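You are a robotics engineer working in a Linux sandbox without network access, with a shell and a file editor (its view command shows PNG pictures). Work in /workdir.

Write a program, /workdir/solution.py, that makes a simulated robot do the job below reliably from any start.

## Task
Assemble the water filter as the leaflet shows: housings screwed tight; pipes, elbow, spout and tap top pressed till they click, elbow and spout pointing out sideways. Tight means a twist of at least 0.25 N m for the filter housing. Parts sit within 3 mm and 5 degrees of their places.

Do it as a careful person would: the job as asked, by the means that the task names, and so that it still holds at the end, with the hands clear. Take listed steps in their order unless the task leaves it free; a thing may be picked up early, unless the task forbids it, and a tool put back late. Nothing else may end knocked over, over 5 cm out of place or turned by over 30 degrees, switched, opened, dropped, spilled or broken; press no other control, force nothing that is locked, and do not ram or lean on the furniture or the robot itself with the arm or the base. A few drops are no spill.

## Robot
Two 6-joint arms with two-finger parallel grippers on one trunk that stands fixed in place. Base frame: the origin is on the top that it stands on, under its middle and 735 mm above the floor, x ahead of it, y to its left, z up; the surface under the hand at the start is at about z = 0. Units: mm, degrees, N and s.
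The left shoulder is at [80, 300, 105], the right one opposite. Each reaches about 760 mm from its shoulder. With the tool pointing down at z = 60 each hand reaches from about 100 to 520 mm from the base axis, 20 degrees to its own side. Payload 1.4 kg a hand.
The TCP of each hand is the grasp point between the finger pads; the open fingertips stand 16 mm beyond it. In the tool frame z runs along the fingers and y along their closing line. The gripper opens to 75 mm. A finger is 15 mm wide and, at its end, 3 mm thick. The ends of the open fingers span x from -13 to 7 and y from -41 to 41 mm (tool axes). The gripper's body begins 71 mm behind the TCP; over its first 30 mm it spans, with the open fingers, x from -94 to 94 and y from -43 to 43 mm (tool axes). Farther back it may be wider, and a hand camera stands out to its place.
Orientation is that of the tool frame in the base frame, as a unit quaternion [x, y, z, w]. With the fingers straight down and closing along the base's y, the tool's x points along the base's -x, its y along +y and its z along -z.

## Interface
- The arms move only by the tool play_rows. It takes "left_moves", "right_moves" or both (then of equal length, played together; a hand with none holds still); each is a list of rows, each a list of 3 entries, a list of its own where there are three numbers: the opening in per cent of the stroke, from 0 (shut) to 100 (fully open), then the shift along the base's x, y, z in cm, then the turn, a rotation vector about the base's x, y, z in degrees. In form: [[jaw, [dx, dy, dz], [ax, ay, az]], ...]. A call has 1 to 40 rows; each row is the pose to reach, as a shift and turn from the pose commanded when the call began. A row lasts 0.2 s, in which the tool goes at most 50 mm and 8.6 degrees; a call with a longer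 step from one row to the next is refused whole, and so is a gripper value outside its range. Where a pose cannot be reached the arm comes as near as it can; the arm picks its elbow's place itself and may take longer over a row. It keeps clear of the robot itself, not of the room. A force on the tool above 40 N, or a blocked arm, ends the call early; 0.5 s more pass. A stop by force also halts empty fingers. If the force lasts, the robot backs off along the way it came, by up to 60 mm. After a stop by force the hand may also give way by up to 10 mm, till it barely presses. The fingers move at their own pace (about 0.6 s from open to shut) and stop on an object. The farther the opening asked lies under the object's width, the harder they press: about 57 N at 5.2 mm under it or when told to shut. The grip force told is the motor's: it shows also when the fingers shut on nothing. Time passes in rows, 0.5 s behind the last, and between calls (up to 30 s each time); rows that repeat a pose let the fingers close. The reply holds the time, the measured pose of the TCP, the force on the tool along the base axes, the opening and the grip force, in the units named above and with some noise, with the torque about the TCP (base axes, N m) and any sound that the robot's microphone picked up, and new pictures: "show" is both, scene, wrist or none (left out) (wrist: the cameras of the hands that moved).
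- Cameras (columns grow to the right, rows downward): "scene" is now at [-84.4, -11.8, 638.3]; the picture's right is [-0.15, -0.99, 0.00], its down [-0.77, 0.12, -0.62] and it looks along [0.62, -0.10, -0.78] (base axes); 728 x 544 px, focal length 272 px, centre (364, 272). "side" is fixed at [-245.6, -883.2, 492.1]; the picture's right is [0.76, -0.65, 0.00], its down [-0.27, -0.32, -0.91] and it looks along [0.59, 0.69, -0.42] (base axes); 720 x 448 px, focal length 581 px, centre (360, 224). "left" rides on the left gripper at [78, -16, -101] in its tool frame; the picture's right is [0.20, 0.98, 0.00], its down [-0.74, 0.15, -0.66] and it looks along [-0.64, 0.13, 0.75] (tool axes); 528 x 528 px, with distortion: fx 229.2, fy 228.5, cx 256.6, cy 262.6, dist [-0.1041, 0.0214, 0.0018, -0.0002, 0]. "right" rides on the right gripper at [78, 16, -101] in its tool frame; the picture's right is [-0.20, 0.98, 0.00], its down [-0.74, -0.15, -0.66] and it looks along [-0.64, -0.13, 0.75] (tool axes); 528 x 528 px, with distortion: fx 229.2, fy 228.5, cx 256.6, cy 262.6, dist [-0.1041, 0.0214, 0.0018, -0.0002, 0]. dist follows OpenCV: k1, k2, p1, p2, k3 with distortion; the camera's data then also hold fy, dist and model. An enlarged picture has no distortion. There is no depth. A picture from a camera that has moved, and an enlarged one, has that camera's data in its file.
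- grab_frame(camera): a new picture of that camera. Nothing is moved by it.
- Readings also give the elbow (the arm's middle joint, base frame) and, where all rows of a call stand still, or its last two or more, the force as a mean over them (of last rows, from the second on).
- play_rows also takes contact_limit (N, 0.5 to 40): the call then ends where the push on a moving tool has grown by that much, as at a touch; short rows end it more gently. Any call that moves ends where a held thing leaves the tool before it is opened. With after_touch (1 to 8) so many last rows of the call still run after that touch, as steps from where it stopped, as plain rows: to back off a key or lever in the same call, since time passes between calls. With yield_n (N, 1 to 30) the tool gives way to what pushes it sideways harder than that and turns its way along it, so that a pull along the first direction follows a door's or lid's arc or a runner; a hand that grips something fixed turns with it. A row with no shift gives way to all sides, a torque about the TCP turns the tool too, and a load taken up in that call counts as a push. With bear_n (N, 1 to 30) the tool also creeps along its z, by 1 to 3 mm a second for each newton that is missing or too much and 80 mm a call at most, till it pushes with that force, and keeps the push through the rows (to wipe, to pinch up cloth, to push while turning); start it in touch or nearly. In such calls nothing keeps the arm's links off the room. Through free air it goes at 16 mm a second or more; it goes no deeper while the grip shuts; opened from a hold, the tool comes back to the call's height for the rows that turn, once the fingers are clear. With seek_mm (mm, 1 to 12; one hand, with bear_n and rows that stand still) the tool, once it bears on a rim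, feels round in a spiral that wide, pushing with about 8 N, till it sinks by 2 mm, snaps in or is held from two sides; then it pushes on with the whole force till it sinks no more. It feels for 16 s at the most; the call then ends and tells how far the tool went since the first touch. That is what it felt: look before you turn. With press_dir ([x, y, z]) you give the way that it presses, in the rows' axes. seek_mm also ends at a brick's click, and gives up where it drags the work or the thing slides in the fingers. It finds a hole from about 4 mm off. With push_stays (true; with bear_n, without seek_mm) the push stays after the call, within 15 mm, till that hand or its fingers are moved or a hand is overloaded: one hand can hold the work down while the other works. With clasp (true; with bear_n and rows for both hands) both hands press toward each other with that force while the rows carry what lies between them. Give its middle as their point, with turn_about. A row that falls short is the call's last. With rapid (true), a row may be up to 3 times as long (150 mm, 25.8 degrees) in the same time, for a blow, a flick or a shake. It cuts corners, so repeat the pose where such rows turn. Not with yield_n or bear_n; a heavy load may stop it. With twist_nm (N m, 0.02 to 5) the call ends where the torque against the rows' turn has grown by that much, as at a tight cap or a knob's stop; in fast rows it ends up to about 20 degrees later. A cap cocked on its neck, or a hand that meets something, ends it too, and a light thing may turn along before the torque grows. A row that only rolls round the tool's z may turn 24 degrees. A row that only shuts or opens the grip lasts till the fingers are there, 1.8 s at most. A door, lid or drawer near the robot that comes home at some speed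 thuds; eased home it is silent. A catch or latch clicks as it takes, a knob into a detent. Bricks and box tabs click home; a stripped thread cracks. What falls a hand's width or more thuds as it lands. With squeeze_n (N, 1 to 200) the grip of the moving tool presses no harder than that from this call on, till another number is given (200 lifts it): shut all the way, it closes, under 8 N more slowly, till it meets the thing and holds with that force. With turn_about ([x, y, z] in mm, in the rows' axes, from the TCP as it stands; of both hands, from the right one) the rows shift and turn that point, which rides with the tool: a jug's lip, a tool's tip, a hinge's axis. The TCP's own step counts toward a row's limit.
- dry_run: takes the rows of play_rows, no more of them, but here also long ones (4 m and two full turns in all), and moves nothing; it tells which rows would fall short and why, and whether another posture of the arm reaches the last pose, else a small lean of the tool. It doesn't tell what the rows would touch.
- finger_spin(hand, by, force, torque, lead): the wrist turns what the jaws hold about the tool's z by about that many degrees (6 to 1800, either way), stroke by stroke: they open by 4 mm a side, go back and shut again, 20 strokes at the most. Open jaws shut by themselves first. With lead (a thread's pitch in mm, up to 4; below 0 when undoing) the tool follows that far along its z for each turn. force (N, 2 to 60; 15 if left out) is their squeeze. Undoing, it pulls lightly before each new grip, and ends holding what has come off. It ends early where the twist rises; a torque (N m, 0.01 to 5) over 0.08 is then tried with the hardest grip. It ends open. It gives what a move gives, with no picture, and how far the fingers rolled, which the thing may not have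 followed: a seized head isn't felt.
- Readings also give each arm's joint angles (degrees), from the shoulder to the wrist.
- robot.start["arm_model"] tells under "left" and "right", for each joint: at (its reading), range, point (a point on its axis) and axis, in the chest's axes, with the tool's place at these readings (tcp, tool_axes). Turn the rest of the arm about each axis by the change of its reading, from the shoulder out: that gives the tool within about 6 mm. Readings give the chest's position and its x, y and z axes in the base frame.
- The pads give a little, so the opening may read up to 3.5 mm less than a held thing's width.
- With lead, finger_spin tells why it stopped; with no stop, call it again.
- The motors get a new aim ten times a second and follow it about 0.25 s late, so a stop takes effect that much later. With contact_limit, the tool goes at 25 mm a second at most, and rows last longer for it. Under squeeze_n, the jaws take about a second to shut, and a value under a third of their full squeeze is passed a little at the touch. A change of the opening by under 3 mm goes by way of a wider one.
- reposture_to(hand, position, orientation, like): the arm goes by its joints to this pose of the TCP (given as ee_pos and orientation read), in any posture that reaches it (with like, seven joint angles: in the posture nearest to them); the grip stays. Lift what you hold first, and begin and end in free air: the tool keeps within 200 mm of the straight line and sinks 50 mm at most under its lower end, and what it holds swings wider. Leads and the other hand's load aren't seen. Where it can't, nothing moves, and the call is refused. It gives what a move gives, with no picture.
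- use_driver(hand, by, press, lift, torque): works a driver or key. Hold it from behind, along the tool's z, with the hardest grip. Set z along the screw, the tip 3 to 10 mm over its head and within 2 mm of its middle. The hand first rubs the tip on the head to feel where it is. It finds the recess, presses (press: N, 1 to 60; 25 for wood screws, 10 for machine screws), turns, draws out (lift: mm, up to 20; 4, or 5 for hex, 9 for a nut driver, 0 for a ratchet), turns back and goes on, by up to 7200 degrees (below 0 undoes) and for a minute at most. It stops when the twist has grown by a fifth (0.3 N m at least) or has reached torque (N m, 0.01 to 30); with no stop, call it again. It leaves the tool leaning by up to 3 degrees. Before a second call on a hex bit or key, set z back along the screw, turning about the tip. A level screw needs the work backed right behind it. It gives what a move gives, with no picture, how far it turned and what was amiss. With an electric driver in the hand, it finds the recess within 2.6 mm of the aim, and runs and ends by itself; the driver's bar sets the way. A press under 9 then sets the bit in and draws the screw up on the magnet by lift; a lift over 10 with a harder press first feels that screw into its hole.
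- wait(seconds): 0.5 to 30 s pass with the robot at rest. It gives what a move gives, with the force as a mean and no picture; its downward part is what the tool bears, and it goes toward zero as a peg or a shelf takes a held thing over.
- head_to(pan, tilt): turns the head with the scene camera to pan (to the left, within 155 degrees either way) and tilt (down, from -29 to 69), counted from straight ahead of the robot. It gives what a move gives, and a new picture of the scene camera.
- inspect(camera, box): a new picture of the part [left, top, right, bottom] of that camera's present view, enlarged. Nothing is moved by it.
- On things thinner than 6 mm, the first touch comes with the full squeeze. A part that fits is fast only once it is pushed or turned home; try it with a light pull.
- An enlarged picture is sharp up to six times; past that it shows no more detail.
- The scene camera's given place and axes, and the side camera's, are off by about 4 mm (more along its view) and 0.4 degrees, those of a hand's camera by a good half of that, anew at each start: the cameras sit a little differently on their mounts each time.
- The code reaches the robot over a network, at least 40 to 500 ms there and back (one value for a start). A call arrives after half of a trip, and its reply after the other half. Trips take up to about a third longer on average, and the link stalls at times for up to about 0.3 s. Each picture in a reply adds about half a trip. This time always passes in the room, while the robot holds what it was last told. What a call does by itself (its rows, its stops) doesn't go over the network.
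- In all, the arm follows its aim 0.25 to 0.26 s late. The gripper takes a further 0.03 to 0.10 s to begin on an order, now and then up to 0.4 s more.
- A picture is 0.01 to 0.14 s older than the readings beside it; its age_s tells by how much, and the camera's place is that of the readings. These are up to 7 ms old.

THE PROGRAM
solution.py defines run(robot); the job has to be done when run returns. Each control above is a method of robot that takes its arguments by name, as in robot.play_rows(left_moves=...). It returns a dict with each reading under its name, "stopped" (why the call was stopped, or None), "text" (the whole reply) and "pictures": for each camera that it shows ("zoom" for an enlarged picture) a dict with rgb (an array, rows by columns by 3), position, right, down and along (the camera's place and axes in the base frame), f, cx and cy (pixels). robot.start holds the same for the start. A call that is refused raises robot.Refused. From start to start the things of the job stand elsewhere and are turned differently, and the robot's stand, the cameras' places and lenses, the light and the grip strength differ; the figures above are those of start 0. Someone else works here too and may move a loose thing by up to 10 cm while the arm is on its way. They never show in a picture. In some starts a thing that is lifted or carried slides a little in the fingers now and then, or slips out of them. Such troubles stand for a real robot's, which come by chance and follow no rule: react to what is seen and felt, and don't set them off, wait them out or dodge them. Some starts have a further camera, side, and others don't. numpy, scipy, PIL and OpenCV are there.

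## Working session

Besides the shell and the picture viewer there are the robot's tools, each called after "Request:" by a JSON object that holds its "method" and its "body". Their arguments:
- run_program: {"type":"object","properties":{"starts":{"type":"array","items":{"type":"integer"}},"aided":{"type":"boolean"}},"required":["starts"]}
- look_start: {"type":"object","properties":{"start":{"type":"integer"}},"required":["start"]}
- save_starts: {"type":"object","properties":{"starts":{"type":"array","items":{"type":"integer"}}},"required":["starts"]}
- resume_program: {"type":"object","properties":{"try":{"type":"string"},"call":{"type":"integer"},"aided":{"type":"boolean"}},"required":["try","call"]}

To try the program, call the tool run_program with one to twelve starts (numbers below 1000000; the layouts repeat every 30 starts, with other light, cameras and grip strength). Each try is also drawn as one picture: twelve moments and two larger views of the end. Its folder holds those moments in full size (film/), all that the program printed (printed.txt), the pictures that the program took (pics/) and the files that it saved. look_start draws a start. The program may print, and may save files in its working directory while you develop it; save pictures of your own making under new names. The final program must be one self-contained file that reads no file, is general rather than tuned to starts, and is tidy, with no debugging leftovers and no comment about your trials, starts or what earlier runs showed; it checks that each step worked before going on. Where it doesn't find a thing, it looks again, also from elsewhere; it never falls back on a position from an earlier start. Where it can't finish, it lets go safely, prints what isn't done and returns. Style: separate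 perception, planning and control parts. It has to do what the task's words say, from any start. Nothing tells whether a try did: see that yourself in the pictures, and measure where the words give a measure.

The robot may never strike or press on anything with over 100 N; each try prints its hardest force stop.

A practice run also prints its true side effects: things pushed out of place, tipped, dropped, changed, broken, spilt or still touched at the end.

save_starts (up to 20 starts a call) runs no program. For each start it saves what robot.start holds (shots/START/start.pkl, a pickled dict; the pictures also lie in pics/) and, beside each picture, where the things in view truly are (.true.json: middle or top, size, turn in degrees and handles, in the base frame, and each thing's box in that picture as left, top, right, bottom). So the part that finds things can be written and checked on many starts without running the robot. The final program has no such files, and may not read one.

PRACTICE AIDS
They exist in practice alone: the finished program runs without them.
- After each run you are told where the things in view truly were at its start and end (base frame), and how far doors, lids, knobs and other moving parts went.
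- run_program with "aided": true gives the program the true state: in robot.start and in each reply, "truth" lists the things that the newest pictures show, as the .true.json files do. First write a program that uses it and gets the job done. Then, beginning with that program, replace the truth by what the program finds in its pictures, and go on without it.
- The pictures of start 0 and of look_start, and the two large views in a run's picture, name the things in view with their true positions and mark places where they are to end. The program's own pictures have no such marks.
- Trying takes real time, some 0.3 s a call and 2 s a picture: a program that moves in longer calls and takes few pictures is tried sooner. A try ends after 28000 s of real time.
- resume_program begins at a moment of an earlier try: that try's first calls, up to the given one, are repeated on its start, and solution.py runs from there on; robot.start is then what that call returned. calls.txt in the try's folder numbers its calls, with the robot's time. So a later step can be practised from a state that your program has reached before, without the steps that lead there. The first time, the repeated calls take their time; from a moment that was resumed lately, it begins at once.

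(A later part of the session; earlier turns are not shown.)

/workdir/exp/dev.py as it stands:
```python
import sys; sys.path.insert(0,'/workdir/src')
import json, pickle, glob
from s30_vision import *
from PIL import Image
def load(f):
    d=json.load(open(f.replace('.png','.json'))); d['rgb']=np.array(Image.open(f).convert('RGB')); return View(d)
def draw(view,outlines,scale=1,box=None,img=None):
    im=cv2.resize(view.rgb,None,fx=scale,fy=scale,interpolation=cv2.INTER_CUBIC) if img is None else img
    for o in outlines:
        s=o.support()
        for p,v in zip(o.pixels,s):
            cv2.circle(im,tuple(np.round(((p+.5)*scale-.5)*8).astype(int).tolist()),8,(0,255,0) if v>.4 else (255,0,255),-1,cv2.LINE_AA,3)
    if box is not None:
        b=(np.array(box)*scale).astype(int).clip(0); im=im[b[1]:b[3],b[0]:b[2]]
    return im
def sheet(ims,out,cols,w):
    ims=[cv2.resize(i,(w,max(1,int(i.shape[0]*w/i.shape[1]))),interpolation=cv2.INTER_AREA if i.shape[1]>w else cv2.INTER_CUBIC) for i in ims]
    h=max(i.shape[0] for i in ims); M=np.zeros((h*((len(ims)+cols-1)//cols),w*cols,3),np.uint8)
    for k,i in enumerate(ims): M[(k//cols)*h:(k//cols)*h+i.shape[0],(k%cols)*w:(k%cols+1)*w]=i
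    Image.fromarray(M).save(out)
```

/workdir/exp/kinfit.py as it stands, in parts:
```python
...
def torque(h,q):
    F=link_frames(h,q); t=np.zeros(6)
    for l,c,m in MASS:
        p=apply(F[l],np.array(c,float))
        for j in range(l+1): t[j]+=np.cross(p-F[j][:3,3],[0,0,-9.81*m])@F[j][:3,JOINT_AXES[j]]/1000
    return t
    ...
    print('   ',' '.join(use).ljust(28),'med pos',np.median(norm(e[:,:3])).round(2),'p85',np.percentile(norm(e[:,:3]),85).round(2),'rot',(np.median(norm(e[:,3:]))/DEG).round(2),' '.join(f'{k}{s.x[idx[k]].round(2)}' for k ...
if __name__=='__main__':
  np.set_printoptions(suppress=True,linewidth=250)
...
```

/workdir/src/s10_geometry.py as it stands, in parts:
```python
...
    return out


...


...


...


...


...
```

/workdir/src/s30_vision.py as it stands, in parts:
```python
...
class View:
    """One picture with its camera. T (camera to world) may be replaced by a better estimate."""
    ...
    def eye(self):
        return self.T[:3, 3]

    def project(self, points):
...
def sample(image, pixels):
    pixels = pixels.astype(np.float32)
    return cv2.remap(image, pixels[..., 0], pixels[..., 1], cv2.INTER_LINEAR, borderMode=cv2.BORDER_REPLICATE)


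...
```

```bash
cd /workdir
cat > exp/grip1.py <<'E'
from dev import *
import kinfit as K
from scipy.optimize import least_squares
L=pickle.load(open('runs/007_start1/log.pkl','rb'))
off=np.array([0,-.19,.23,.84,-.7,-1.65]);flex=np.array([0,.18,.03,.44,-.05,0]);lash=np.array([0,-.19,.23,.84,.08,0]);gain=np.array([-.19,-1.66,-.44,-.15,-.27,.06]);foot=np.array([10.85,-1.79,.87,0,-3.32*.3*DEG,0])
def true_tool(r):
    q=joints_from_reading('right',r['right_joint angles']); t=K.torque('right',q); F=pose(position=ARM_FOOT['right'])
    return F@nudged(np.eye(4),foot)@inverse(F)@forward('right',q+DEG*(off+flex*t+lash*np.tanh(t/.05)+gain*(q-np.array([0,0,1.6,1,0,0]))))
if __name__=='__main__':
    ims=[]
    for l,(ax,lev) in zip([l for l in L if l[0]=='g'],((1,41),(1,-41),(0,5),(0,-60),(0,5),(2,-20))):
        v=View(l[1]); T=true_tool(l[2]); s=2.4
        if ax==1: a,b=np.meshgrid(np.arange(-110,100,1/s),np.arange(-200,30,1/s)); P=np.stack([a,a*0+lev,b],-1); o=(-110,-200)
        elif ax==0: a,b=np.meshgrid(np.arange(-105,105,1/s),np.arange(-200,30,1/s)); P=np.stack([a*0+lev,a,b],-1); o=(-105,-200)
        else: a,b=np.meshgrid(np.arange(-110,100,1/s),np.arange(-115,115,1/s)); P=np.stack([a,b,a*0-60],-1); o=(-110,-115)
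        im=sample(v.rgb,v.project(P@T[:3,:3].T+T[:3,3])); im=(255*(im/255.)**.55).astype(np.uint8)
        for k in range(-200,200,20):
            x=int((k-o[0])*s); y=int((k-o[1])*s); c=(255,255,0) if k==0 else (0,200,255)
            im[::6,x:x+1]=c if x>=0 else im[::6,x:x+1]; 
            if y>=0: im[y:y+1,::6]=c
            cv2.putText(im,str(k),(x,10),0,.3,(255,255,0)); cv2.putText(im,str(k),(0,y),0,.3,(255,255,0))
        ims.append(im)
    sheet(ims,'v/a.png',3,504); sheet([l[1]['rgb'] for l in L if l[0]=='f'],'v/b.png',4,350)
E
python3 exp/grip1.py
```

```text
(no output)
```

View /workdir/v/a.png

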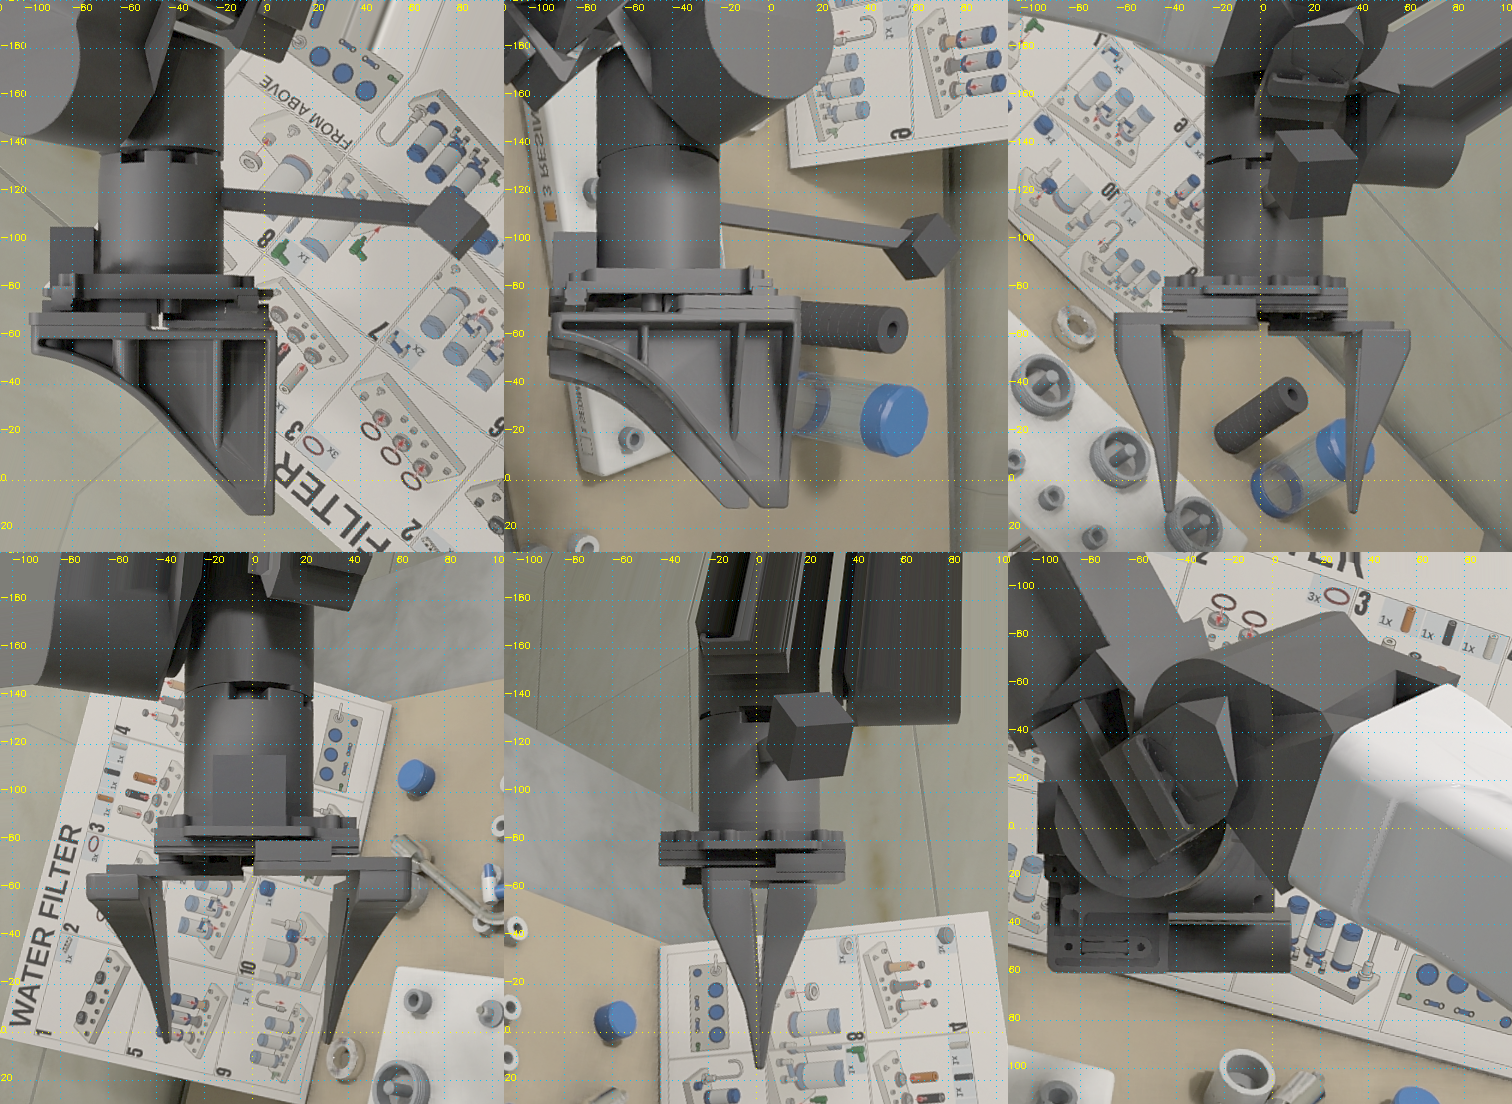

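View /workdir/v/b.png

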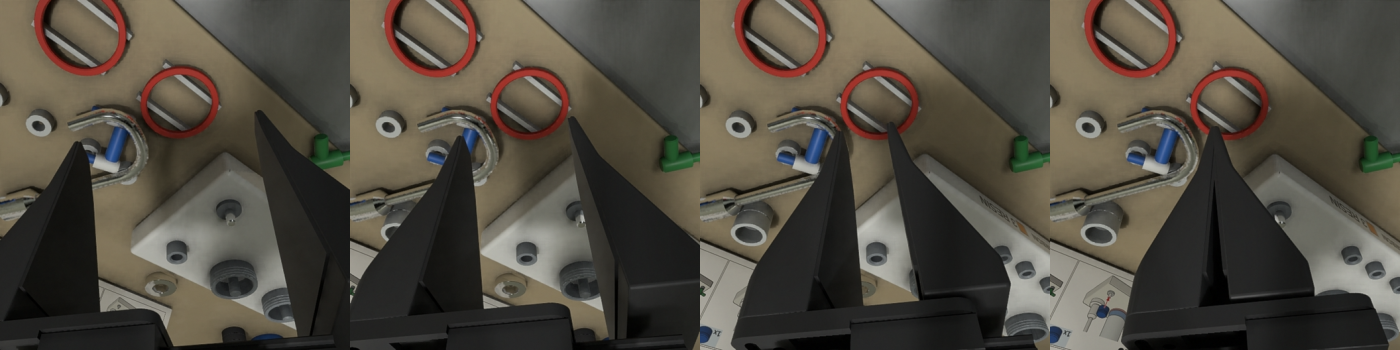

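```bash
cd /workdir && ls -la . src exp runs shots && wc -l src/*.py exp/*.py
```

```text
.:
total 52
drwxr-xr-x  9 agent agent 4096 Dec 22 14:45 .
drwxr-xr-x 22 root  root  4096 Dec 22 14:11 ..
drwxr-xr-x  3 agent agent 4096 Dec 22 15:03 exp
-rw-r--r--  1 agent agent  483 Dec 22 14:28 mont.py
drwxr-xr-x  2 agent agent 4096 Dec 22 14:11 pics
drwxr-xr-x 12 agent agent 4096 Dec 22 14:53 runs
drwxr-xr-x 22 agent agent 4096 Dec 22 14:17 shots
-rw-r--r--  1 agent agent 4469 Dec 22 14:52 solution.py
drwxr-xr-x  3 agent agent 4096 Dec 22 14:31 src
drwxr-xr-x  3 agent agent 4096 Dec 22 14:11 start0
drwxr-xr-x  2 agent agent 4096 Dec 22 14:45 v

exp:
total 808
drwxr-xr-x 3 agent agent   4096 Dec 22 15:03 .
drwxr-xr-x 9 agent agent   4096 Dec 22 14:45 ..
drwxr-xr-x 2 agent agent   4096 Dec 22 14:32 __pycache__
-rw-r--r-- 1 agent agent 751459 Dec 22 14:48 basefit.pkl
-rw-r--r-- 1 agent agent   2489 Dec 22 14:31 basefit.py
-rw-r--r-- 1 agent agent   1724 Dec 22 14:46 basefit2.py
-rw-r--r-- 1 agent agent   1681 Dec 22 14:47 basefit3.py
-rw-r--r-- 1 agent agent   1134 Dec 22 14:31 dev.py
-rw-r--r-- 1 agent agent   2350 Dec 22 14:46 dims.py
-rw-r--r-- 1 agent agent   2885 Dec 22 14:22 e1.py
-rw-r--r-- 1 agent agent   3388 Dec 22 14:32 e2.py
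-rw-r--r-- 1 agent agent   4469 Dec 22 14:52 e3.py
-rw-r--r-- 1 agent agent   1722 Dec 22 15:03 grip1.py
-rw-r--r-- 1 agent agent   1174 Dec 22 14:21 kin0.py
-rw-r--r-- 1 agent agent   2652 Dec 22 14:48 kinfit.py
-rw-r--r-- 1 agent agent   1107 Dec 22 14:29 meas.py
-rw-r--r-- 1 agent agent   4572 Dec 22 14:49 partfit.py

runs:
total 48
drwxr-xr-x 12 agent agent 4096 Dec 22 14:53 .
drwxr-xr-x  9 agent agent 4096 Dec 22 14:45 ..
drwxr-xr-x  3 agent agent 4096 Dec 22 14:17 002_start1
drwxr-xr-x  4 agent agent 4096 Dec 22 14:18 003_start1
drwxr-xr-x  4 agent agent 4096 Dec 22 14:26 004_start1
drwxr-xr-x  4 agent agent 4096 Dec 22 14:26 004_start14
drwxr-xr-x  4 agent agent 4096 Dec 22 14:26 004_start8
drwxr-xr-x  4 agent agent 4096 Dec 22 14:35 005_start1
drwxr-xr-x  4 agent agent 4096 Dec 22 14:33 005_start16
drwxr-xr-x  4 agent agent 4096 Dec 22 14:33 005_start19
drwxr-xr-x  4 agent agent 4096 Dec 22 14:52 006_start1
drwxr-xr-x  4 agent agent 4096 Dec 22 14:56 007_start1

shots:
total 88
drwxr-xr-x 22 agent agent 4096 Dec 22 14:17 .
drwxr-xr-x  9 agent agent 4096 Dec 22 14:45 ..
drwxr-xr-x  3 agent agent 4096 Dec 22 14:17 0
drwxr-xr-x  3 agent agent 4096 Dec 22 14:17 1
drwxr-xr-x  3 agent agent 4096 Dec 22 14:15 10
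drwxr-xr-x  3 agent agent 4096 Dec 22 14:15 11
drwxr-xr-x  3 agent agent 4096 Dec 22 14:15 12
drwxr-xr-x  3 agent agent 4096 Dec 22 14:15 13
drwxr-xr-x  3 agent agent 4096 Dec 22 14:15 14
drwxr-xr-x  3 agent agent 4096 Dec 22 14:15 15
drwxr-xr-x  3 agent agent 4096 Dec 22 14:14 16
drwxr-xr-x  3 agent agent 4096 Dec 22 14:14 17
drwxr-xr-x  3 agent agent 4096 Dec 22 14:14 18
drwxr-xr-x  3 agent agent 4096 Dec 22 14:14 19
drwxr-xr-x  3 agent agent 4096 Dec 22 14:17 2
drwxr-xr-x  3 agent agent 4096 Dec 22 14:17 3
drwxr-xr-x  3 agent agent 4096 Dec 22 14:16 4
drwxr-xr-x  3 agent agent 4096 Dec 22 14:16 5
drwxr-xr-x  3 agent agent 4096 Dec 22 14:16 6
drwxr-xr-x  3 agent agent 4096 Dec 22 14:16 7
drwxr-xr-x  3 agent agent 4096 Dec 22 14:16 8
drwxr-xr-x  3 agent agent 4096 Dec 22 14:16 9

src:
total 44
drwxr-xr-x 3 agent agent  4096 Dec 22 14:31 .
drwxr-xr-x 9 agent agent  4096 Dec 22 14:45 ..
drwxr-xr-x 2 agent agent  4096 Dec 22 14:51 __pycache__
-rw-r--r-- 1 agent agent  5894 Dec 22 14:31 s10_geometry.py
-rw-r--r-- 1 agent agent  8769 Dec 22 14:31 s20_shapes.py
-rw-r--r-- 1 agent agent 11983 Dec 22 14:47 s30_vision.py
  166 src/s10_geometry.py
  159 src/s20_shapes.py
  249 src/s30_vision.py
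   38 exp/basefit.py
   29 exp/basefit2.py
   20 exp/basefit3.py
   20 exp/dev.py
   41 exp/dims.py
   50 exp/e1.py
   43 exp/e2.py
   51 exp/e3.py
   23 exp/grip1.py
   20 exp/kin0.py
   35 exp/kinfit.py
   16 exp/meas.py
   52 exp/partfit.py
 1012 total
```

```bash
cd /workdir && cat src/s10_geometry.py src/s20_shapes.py
```

```text
import math
import time

import cv2
import numpy as np
from scipy.spatial import ConvexHull
from scipy.spatial.transform import Rotation

# ======================================================================================
# GEOMETRY: poses are 4 x 4 matrices in millimetres; most helpers take stacks of them.
# ======================================================================================

DEG = math.pi / 180.0
EX, EY, EZ = np.eye(3)


def unit(v):
    v = np.asarray(v, float)
    return v / np.maximum(np.linalg.norm(v, axis=-1, keepdims=True), 1e-12)


def norm(v):
    return np.linalg.norm(v, axis=-1)


def pose(rotation=None, position=None):
    rotation = np.eye(3) if rotation is None else np.asarray(rotation, float)
    position = np.zeros(3) if position is None else np.asarray(position, float)
    out = np.zeros(np.broadcast_shapes(rotation.shape[:-2], position.shape[:-1]) + (4, 4))
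    out[..., :3, :3], out[..., :3, 3], out[..., 3, 3] = rotation, position, 1.0
    return out


def shift(x=0.0, y=0.0, z=0.0):
    return pose(position=np.stack(np.broadcast_arrays(x, y, z), -1))


def turn(axis, angle):
    """Rotation about the coordinate axis 0, 1 or 2."""
    angle = np.asarray(angle, float)
    out = np.zeros(angle.shape + (4, 4))
    i, j = (axis + 1) % 3, (axis + 2) % 3
    out[..., axis, axis] = out[..., 3, 3] = 1.0
    out[..., i, i] = out[..., j, j] = np.cos(angle)
    out[..., j, i], out[..., i, j] = np.sin(angle), -np.sin(angle)
    return out


def inverse(T):
    Rt = np.swapaxes(T[..., :3, :3], -1, -2)
    return pose(Rt, -(Rt @ T[..., :3, 3:])[..., 0])


def apply(T, points):
    """Points (n, 3) moved by one pose or by a stack of poses."""
    points = np.asarray(points, float)
    if points.ndim == 1:
        return T[..., :3, :3] @ points + T[..., :3, 3]
    return points @ np.swapaxes(T[..., :3, :3], -1, -2) + T[..., None, :3, 3]


def exp_rotation(vector):
    return cv2.Rodrigues(np.asarray(vector, float))[0]


def log_rotation(R):
    return Rotation.from_matrix(R).as_rotvec()


def nudged(T, step):
    """The pose shifted by step[:3] and turned about its own origin by step[3:], in outer axes."""
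    return pose(exp_rotation(step[3:]) @ T[:3, :3], T[:3, 3] + step[:3])


def difference(A, B):
    """The step with nudged(B, step) == A."""
    return np.r_[A[:3, 3] - B[:3, 3], log_rotation(A[:3, :3] @ B[:3, :3].T)]


def between(A, B, share):
    return nudged(A, difference(B, A) * share)


def lifted(T, vector):
    return pose(T[..., :3, :3], T[..., :3, 3] + vector)


def angle_between(a, b):
    return np.arccos(np.clip(np.sum(unit(a) * unit(b), -1), -1.0, 1.0))


def wrap(angle):
    return (angle + math.pi) % (2 * math.pi) - math.pi


def frame_along(z, x_hint=EX):
    """A rotation whose third column is z and whose first lies toward x_hint."""
    z = unit(z)
    x = x_hint - z * (z @ x_hint)
    if norm(x) < 1e-6:
        x = np.cross(z, EY if abs(z[1]) < 0.9 else EX)
    x = unit(x)
    return np.stack([x, np.cross(z, x), z], 1)


# ======================================================================================
# KINEMATICS: joints are (yaw, shoulder, elbow, pitch, swing, roll) in radians.
# ======================================================================================

HANDS = ("left", "right")
ARM_FOOT = {"left": np.array([60.0, 300.0, 0.0]), "right": np.array([60.0, -300.0, 0.0])}
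LINKS = [(20.0, 0.0, 105.0), (0.0, 0.0, 264.0), (-60.0, 0.0, 245.0), (0.0, 0.0, 74.0), (0.0, 0.0, 0.0)]
WRIST_TO_TCP = np.array([44.0, 0.0, 166.3])
JOINT_AXES = (2, 1, 1, 1, 0, 2)
JOINT_LOW = np.array([-145.0, -88.0, 2.0, -88.0, -88.0, -118.0]) * DEG
JOINT_HIGH = np.array([145.0, 118.0, 175.0, 88.0, 88.0, 118.0]) * DEG


def other(hand):
    return "left" if hand == "right" else "right"


def link_frames(hand, q):
    """The frames behind each of the six joints, and the tool frame."""
    q = np.asarray(q, float)
    frames = [pose(position=ARM_FOOT[hand]) @ turn(2, q[..., 0])]
    for k in range(1, 6):
        frames.append(frames[-1] @ (pose(position=LINKS[k - 1]) @ turn(JOINT_AXES[k], q[..., k])))
    return frames + [frames[-1] @ pose(position=WRIST_TO_TCP)]


def forward(hand, q):
    return link_frames(hand, q)[-1]


def solve_joints(hand, T):
    """Joints for tool poses, and how far they stay from their limits (below 0: out of reach)."""
    R = T[..., :3, :3]
    wrist = T[..., :3, 3] - R @ WRIST_TO_TCP - ARM_FOOT[hand]
    yaw = np.arctan2(wrist[..., 1], wrist[..., 0])
    M = turn(2, -yaw)[..., :3, :3] @ R
    pitch = np.arctan2(M[..., 0, 2], M[..., 2, 2])
    swing = np.arcsin(np.clip(-M[..., 1, 2], -1.0, 1.0))
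    roll = np.arctan2(M[..., 1, 0], M[..., 1, 1])
    radius = np.hypot(wrist[..., 0], wrist[..., 1])
    out = radius - LINKS[0][0] - LINKS[3][2] * np.sin(pitch)
    up = wrist[..., 2] - LINKS[0][2] - LINKS[3][2] * np.cos(pitch)
    upper, fore = LINKS[1][2], math.hypot(LINKS[2][0], LINKS[2][2])
    cosine = (out ** 2 + up ** 2 - upper ** 2 - fore ** 2) / (2 * upper * fore)
    bend = np.arccos(np.clip(cosine, -1.0, 1.0))
    shoulder = np.arctan2(out, up) - np.arctan2(fore * np.sin(bend), upper + fore * np.cos(bend))
    elbow = bend + math.atan2(-LINKS[2][0], LINKS[2][2])
    q = np.stack([yaw, shoulder, elbow, wrap(pitch - shoulder - elbow), swing, roll], -1)
    margin = np.minimum(q - JOINT_LOW, JOINT_HIGH - q).min(-1)
    margin = np.minimum(margin, np.minimum(bend - 14 * DEG, (radius - 60.0) / 200.0))
    return q, np.minimum(margin, (76 * DEG - np.abs(swing)))


def joints_from_reading(hand, angles):
    a = np.asarray(angles, float) * DEG
    side = 1.0 if hand == "right" else -1.0
    return np.array([side * a[0], a[1], a[3], a[4], side * (a[5] - math.pi / 2), side * a[6]])


def pose_from_reading(reading, hand):
    return pose(Rotation.from_quat(reading[hand + "_orientation"]).as_matrix(), reading[hand + "_ee_pos"])
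from s10_geometry import *  #DEV

# ======================================================================================
# SHAPES: every part is a set of round solids, which is all that the edge fitter needs.
# ======================================================================================

ANY, NEUTRAL, RED, GREEN, BLUE, ORANGE, WHITE, BLACK = range(8)


def rod(a, b, radius, tint, end_radius=None, bore=0.0, rims=(1, 1), bores=(1, 1), clear=False):
    """A cylinder or cone from a to b; a number stands for a point on the z axis."""
    a, b = (np.array([0.0, 0.0, p]) if np.isscalar(p) else np.array(p, float) for p in (a, b))
    return dict(a=a, b=b, ra=radius, rb=radius if end_radius is None else end_radius, bore=bore,
                tint=tint, rims=rims, bores=bores if bore else (0, 0), clear=clear)


class Rods:
    """Round solids as arrays, for sight lines and distances."""

    def __init__(self, a, b, radius, bore):
        self.a, self.b = np.reshape(a, (-1, 3)), np.reshape(b, (-1, 3))
        self.radius, self.bore = np.asarray(radius, float), np.asarray(bore, float)
        self.length, self.axis = norm(self.b - self.a), unit(self.b - self.a)

    @staticmethod
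    def joined(groups):
        groups = [Rods([], [], [], [])] + list(groups)
        return Rods(*(np.concatenate([getattr(g, k) for g in groups]) for k in ("a", "b", "radius", "bore")))

    def moved(self, T):
        return Rods(apply(T, self.a), apply(T, self.b), self.radius, self.bore)

    def subset(self, keep):
        return Rods(self.a[keep], self.b[keep], self.radius[keep], self.bore[keep])

    def hide(self, points, eye):
        """Which points lie behind a solid, seen from the eye."""
        if not len(self.a) or not len(points):
            return np.zeros(len(points), bool)
        ray, start = points - eye, eye - self.a
        along, height = ray @ self.axis.T, np.sum(start * self.axis, 1)
        along = np.where(np.abs(along) < 1e-6, 1e-6, along)
        t0, t1 = -height / along, (self.length - height) / along
        a = np.maximum(np.sum(ray * ray, 1)[:, None] - along ** 2, 1e-9)
        middle = -(ray @ start.T - along * height) / a
        miss = np.sum(start * start, 1) - height ** 2 - a * middle ** 2
        half = np.sqrt(np.maximum(self.radius ** 2 - miss, 0.0) / a)
        enter = np.maximum(np.maximum(np.minimum(t0, t1), middle - half), 0.0)
        leave = np.minimum(np.minimum(np.maximum(t0, t1), middle + half), 1.0)
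        hole = np.sqrt(np.maximum(self.bore ** 2 - miss, 0.0) / a)
        return ((leave > enter) & ((enter < middle - hole) | (leave > middle + hole))).any(1)

    def distance(self, points):
        """Signed distance of points (n, 3) from each solid (n, solids); bores count as filled."""
        height = points @ self.axis.T - np.sum(self.a * self.axis, 1)
        square = np.sum(points ** 2, 1)[:, None] - 2 * points @ self.a.T + np.sum(self.a ** 2, 1)
        out = np.sqrt(np.maximum(square - height ** 2, 0.0)) - self.radius
        over = np.abs(height - self.length / 2) - self.length / 2
        return np.hypot(np.maximum(out, 0.0), np.maximum(over, 0.0)) + np.minimum(np.maximum(out, over), 0.0)


class Block:
    """A convex solid, as the half spaces normal . x <= offset."""

    def __init__(self, normals, offsets):
        self.normals, self.offsets = np.asarray(normals, float), np.asarray(offsets, float)

    @staticmethod
    def box(low, high):
        return Block(np.r_[np.eye(3), -np.eye(3)], np.r_[high, -np.asarray(low, float)])

    @staticmethod
    def hull(corners):
        planes = np.unique(ConvexHull(corners).equations.round(5), axis=0)
        return Block(planes[:, :3], -planes[:, 3])

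    def moved(self, T):
        normals = self.normals @ T[:3, :3].T
        return Block(normals, self.offsets + normals @ T[:3, 3])

    def hide(self, points, eye):
        speed, room = (points - eye) @ self.normals.T, self.offsets - self.normals @ eye
        t = room / np.where(np.abs(speed) < 1e-9, 1e-9, speed)
        return np.where(speed < -1e-9, t, 0.0).max(1).clip(0.0) < np.where(speed < -1e-9, 1.0, t).min(1).clip(None, 1.0)

    def distance(self, points):
        return (points @ self.normals.T - self.offsets).max(1)


class Shape:
    """The solids of a part, and its straight edges as (a, b, outward, tint)."""

    def __init__(self, solids, lines=(), blocks=()):
        self.solids, self.lines, self.blocks = solids, lines, blocks
        get = lambda key: np.array([s[key] for s in solids])
        self.rods = Rods(get("a"), get("b"), (get("ra") + get("rb")) / 2, get("bore"))
        solid = ~get("clear")
        self.opaque = Rods(self.rods.a, self.rods.b, np.minimum(get("ra"), get("rb")), get("bore")).subset(solid)
        self._samples = {}
        self.skin = np.concatenate([self.samples(3.0)[0][k] for k in ("point",)])
        self.middle = (self.skin.max(0) + self.skin.min(0)) / 2
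        self.reach = norm(self.skin - self.middle).max()

    def samples(self, step):
        """Points on the creases, and stations along the round sides."""
        if step not in self._samples:
            creases, sides = [], []
            for s in self.solids:
                length, F = norm(s["b"] - s["a"]), frame_along(s["b"] - s["a"])
                for end, centre, outer, cap in ((0, s["a"], s["ra"], -F[:, 2]), (1, s["b"], s["rb"], F[:, 2])):
                    for radius, way, used in ((outer, 1.0, s["rims"][end]), (s["bore"], -1.0, s["bores"][end])):
                        if used:
                            n = max(8, int(2 * math.pi * radius / step))
                            t = (np.arange(n) + 0.5) * 2 * math.pi / n
                            radial = np.c_[np.cos(t), np.sin(t)] @ F[:, :2].T
                            creases.append(np.c_[centre + radius * radial, np.cross(F[:, 2], radial), way * radial,
                                                 np.tile(cap, (n, 1)), np.full(n, s["tint"])])
                n = max(1, round(length / step))
                if length > 1.8:
                    t = ((np.arange(n) + 0.5) / n)[:, None]
                    sides.append(np.c_[s["a"] + t * (s["b"] - s["a"]), np.tile(F[:, 2], (n, 1)),
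                                       s["ra"] + t * (s["rb"] - s["ra"]), np.full(n, (s["rb"] - s["ra"]) / length),
                                       np.full(n, s["tint"])])
            for a, b, outward, cap, tint in self.lines:
                a, b = np.array(a, float), np.array(b, float)
                n = max(2, int(norm(b - a) / step / 2))
                creases.append(np.c_[a + ((np.arange(n) + 0.5) / n)[:, None] * (b - a),
                                     np.tile(np.r_[unit(b - a), outward, cap, tint], (n, 1))])
            c, s = np.concatenate(creases), np.concatenate(sides)
            self._samples[step] = (
                dict(point=c[:, :3], tangent=c[:, 3:6], side=c[:, 6:9], cap=c[:, 9:12], tint=c[:, 12].astype(int)),
                dict(centre=s[:, :3], axis=s[:, 3:6], radius=s[:, 6:7], slope=s[:, 7:8], tint=s[:, 8].astype(int)))
        return self._samples[step]

    def outline(self, eye, step):
        """The edges seen from the eye (part frame): points, tangents, outward directions, tints, and
        whether they bound the solid."""
        crease, side = self.samples(step)
        sight = unit(eye - crease["point"])
        side_seen, cap_seen = np.sum(sight * crease["side"], 1) > 0, np.sum(sight * crease["cap"], 1) > 0
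        keep = side_seen | cap_seen
        to_eye = eye - side["centre"]
        to_eye = to_eye - side["axis"] * np.sum(to_eye * side["axis"], 1, keepdims=True)
        cosine = np.minimum(side["radius"] / np.maximum(norm(to_eye)[:, None], 1e-6), 1.0)
        front, across = unit(to_eye) * cosine, np.cross(side["axis"], unit(to_eye)) * np.sqrt(1 - cosine ** 2)
        seen = np.tile(cosine[:, 0] < 0.9, 2)
        radial = np.r_[front + across, front - across][seen]
        twice = lambda v: np.concatenate([v, v])[seen]
        points = np.r_[crease["point"][keep], twice(side["centre"]) + twice(side["radius"]) * radial]
        tangents = np.r_[crease["tangent"][keep], unit(twice(side["axis"]) + twice(side["slope"]) * radial)]
        outward = np.r_[unit(crease["side"] + crease["cap"])[keep], radial]
        lift = np.r_[crease["side"][keep] * 0.4, radial * 0.4]
        tints = np.r_[crease["tint"][keep], twice(side["tint"])]
        bounds = np.r_[(side_seen != cap_seen)[keep], np.ones(len(radial), bool)]
        probe = points + lift + 0.6 * unit(eye - points)
        hidden = self.opaque.hide(probe, eye)
        for block in self.blocks:
            hidden |= block.hide(probe, eye)
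        return tuple(v[~hidden] for v in (points, tangents, outward, tints, bounds))
```

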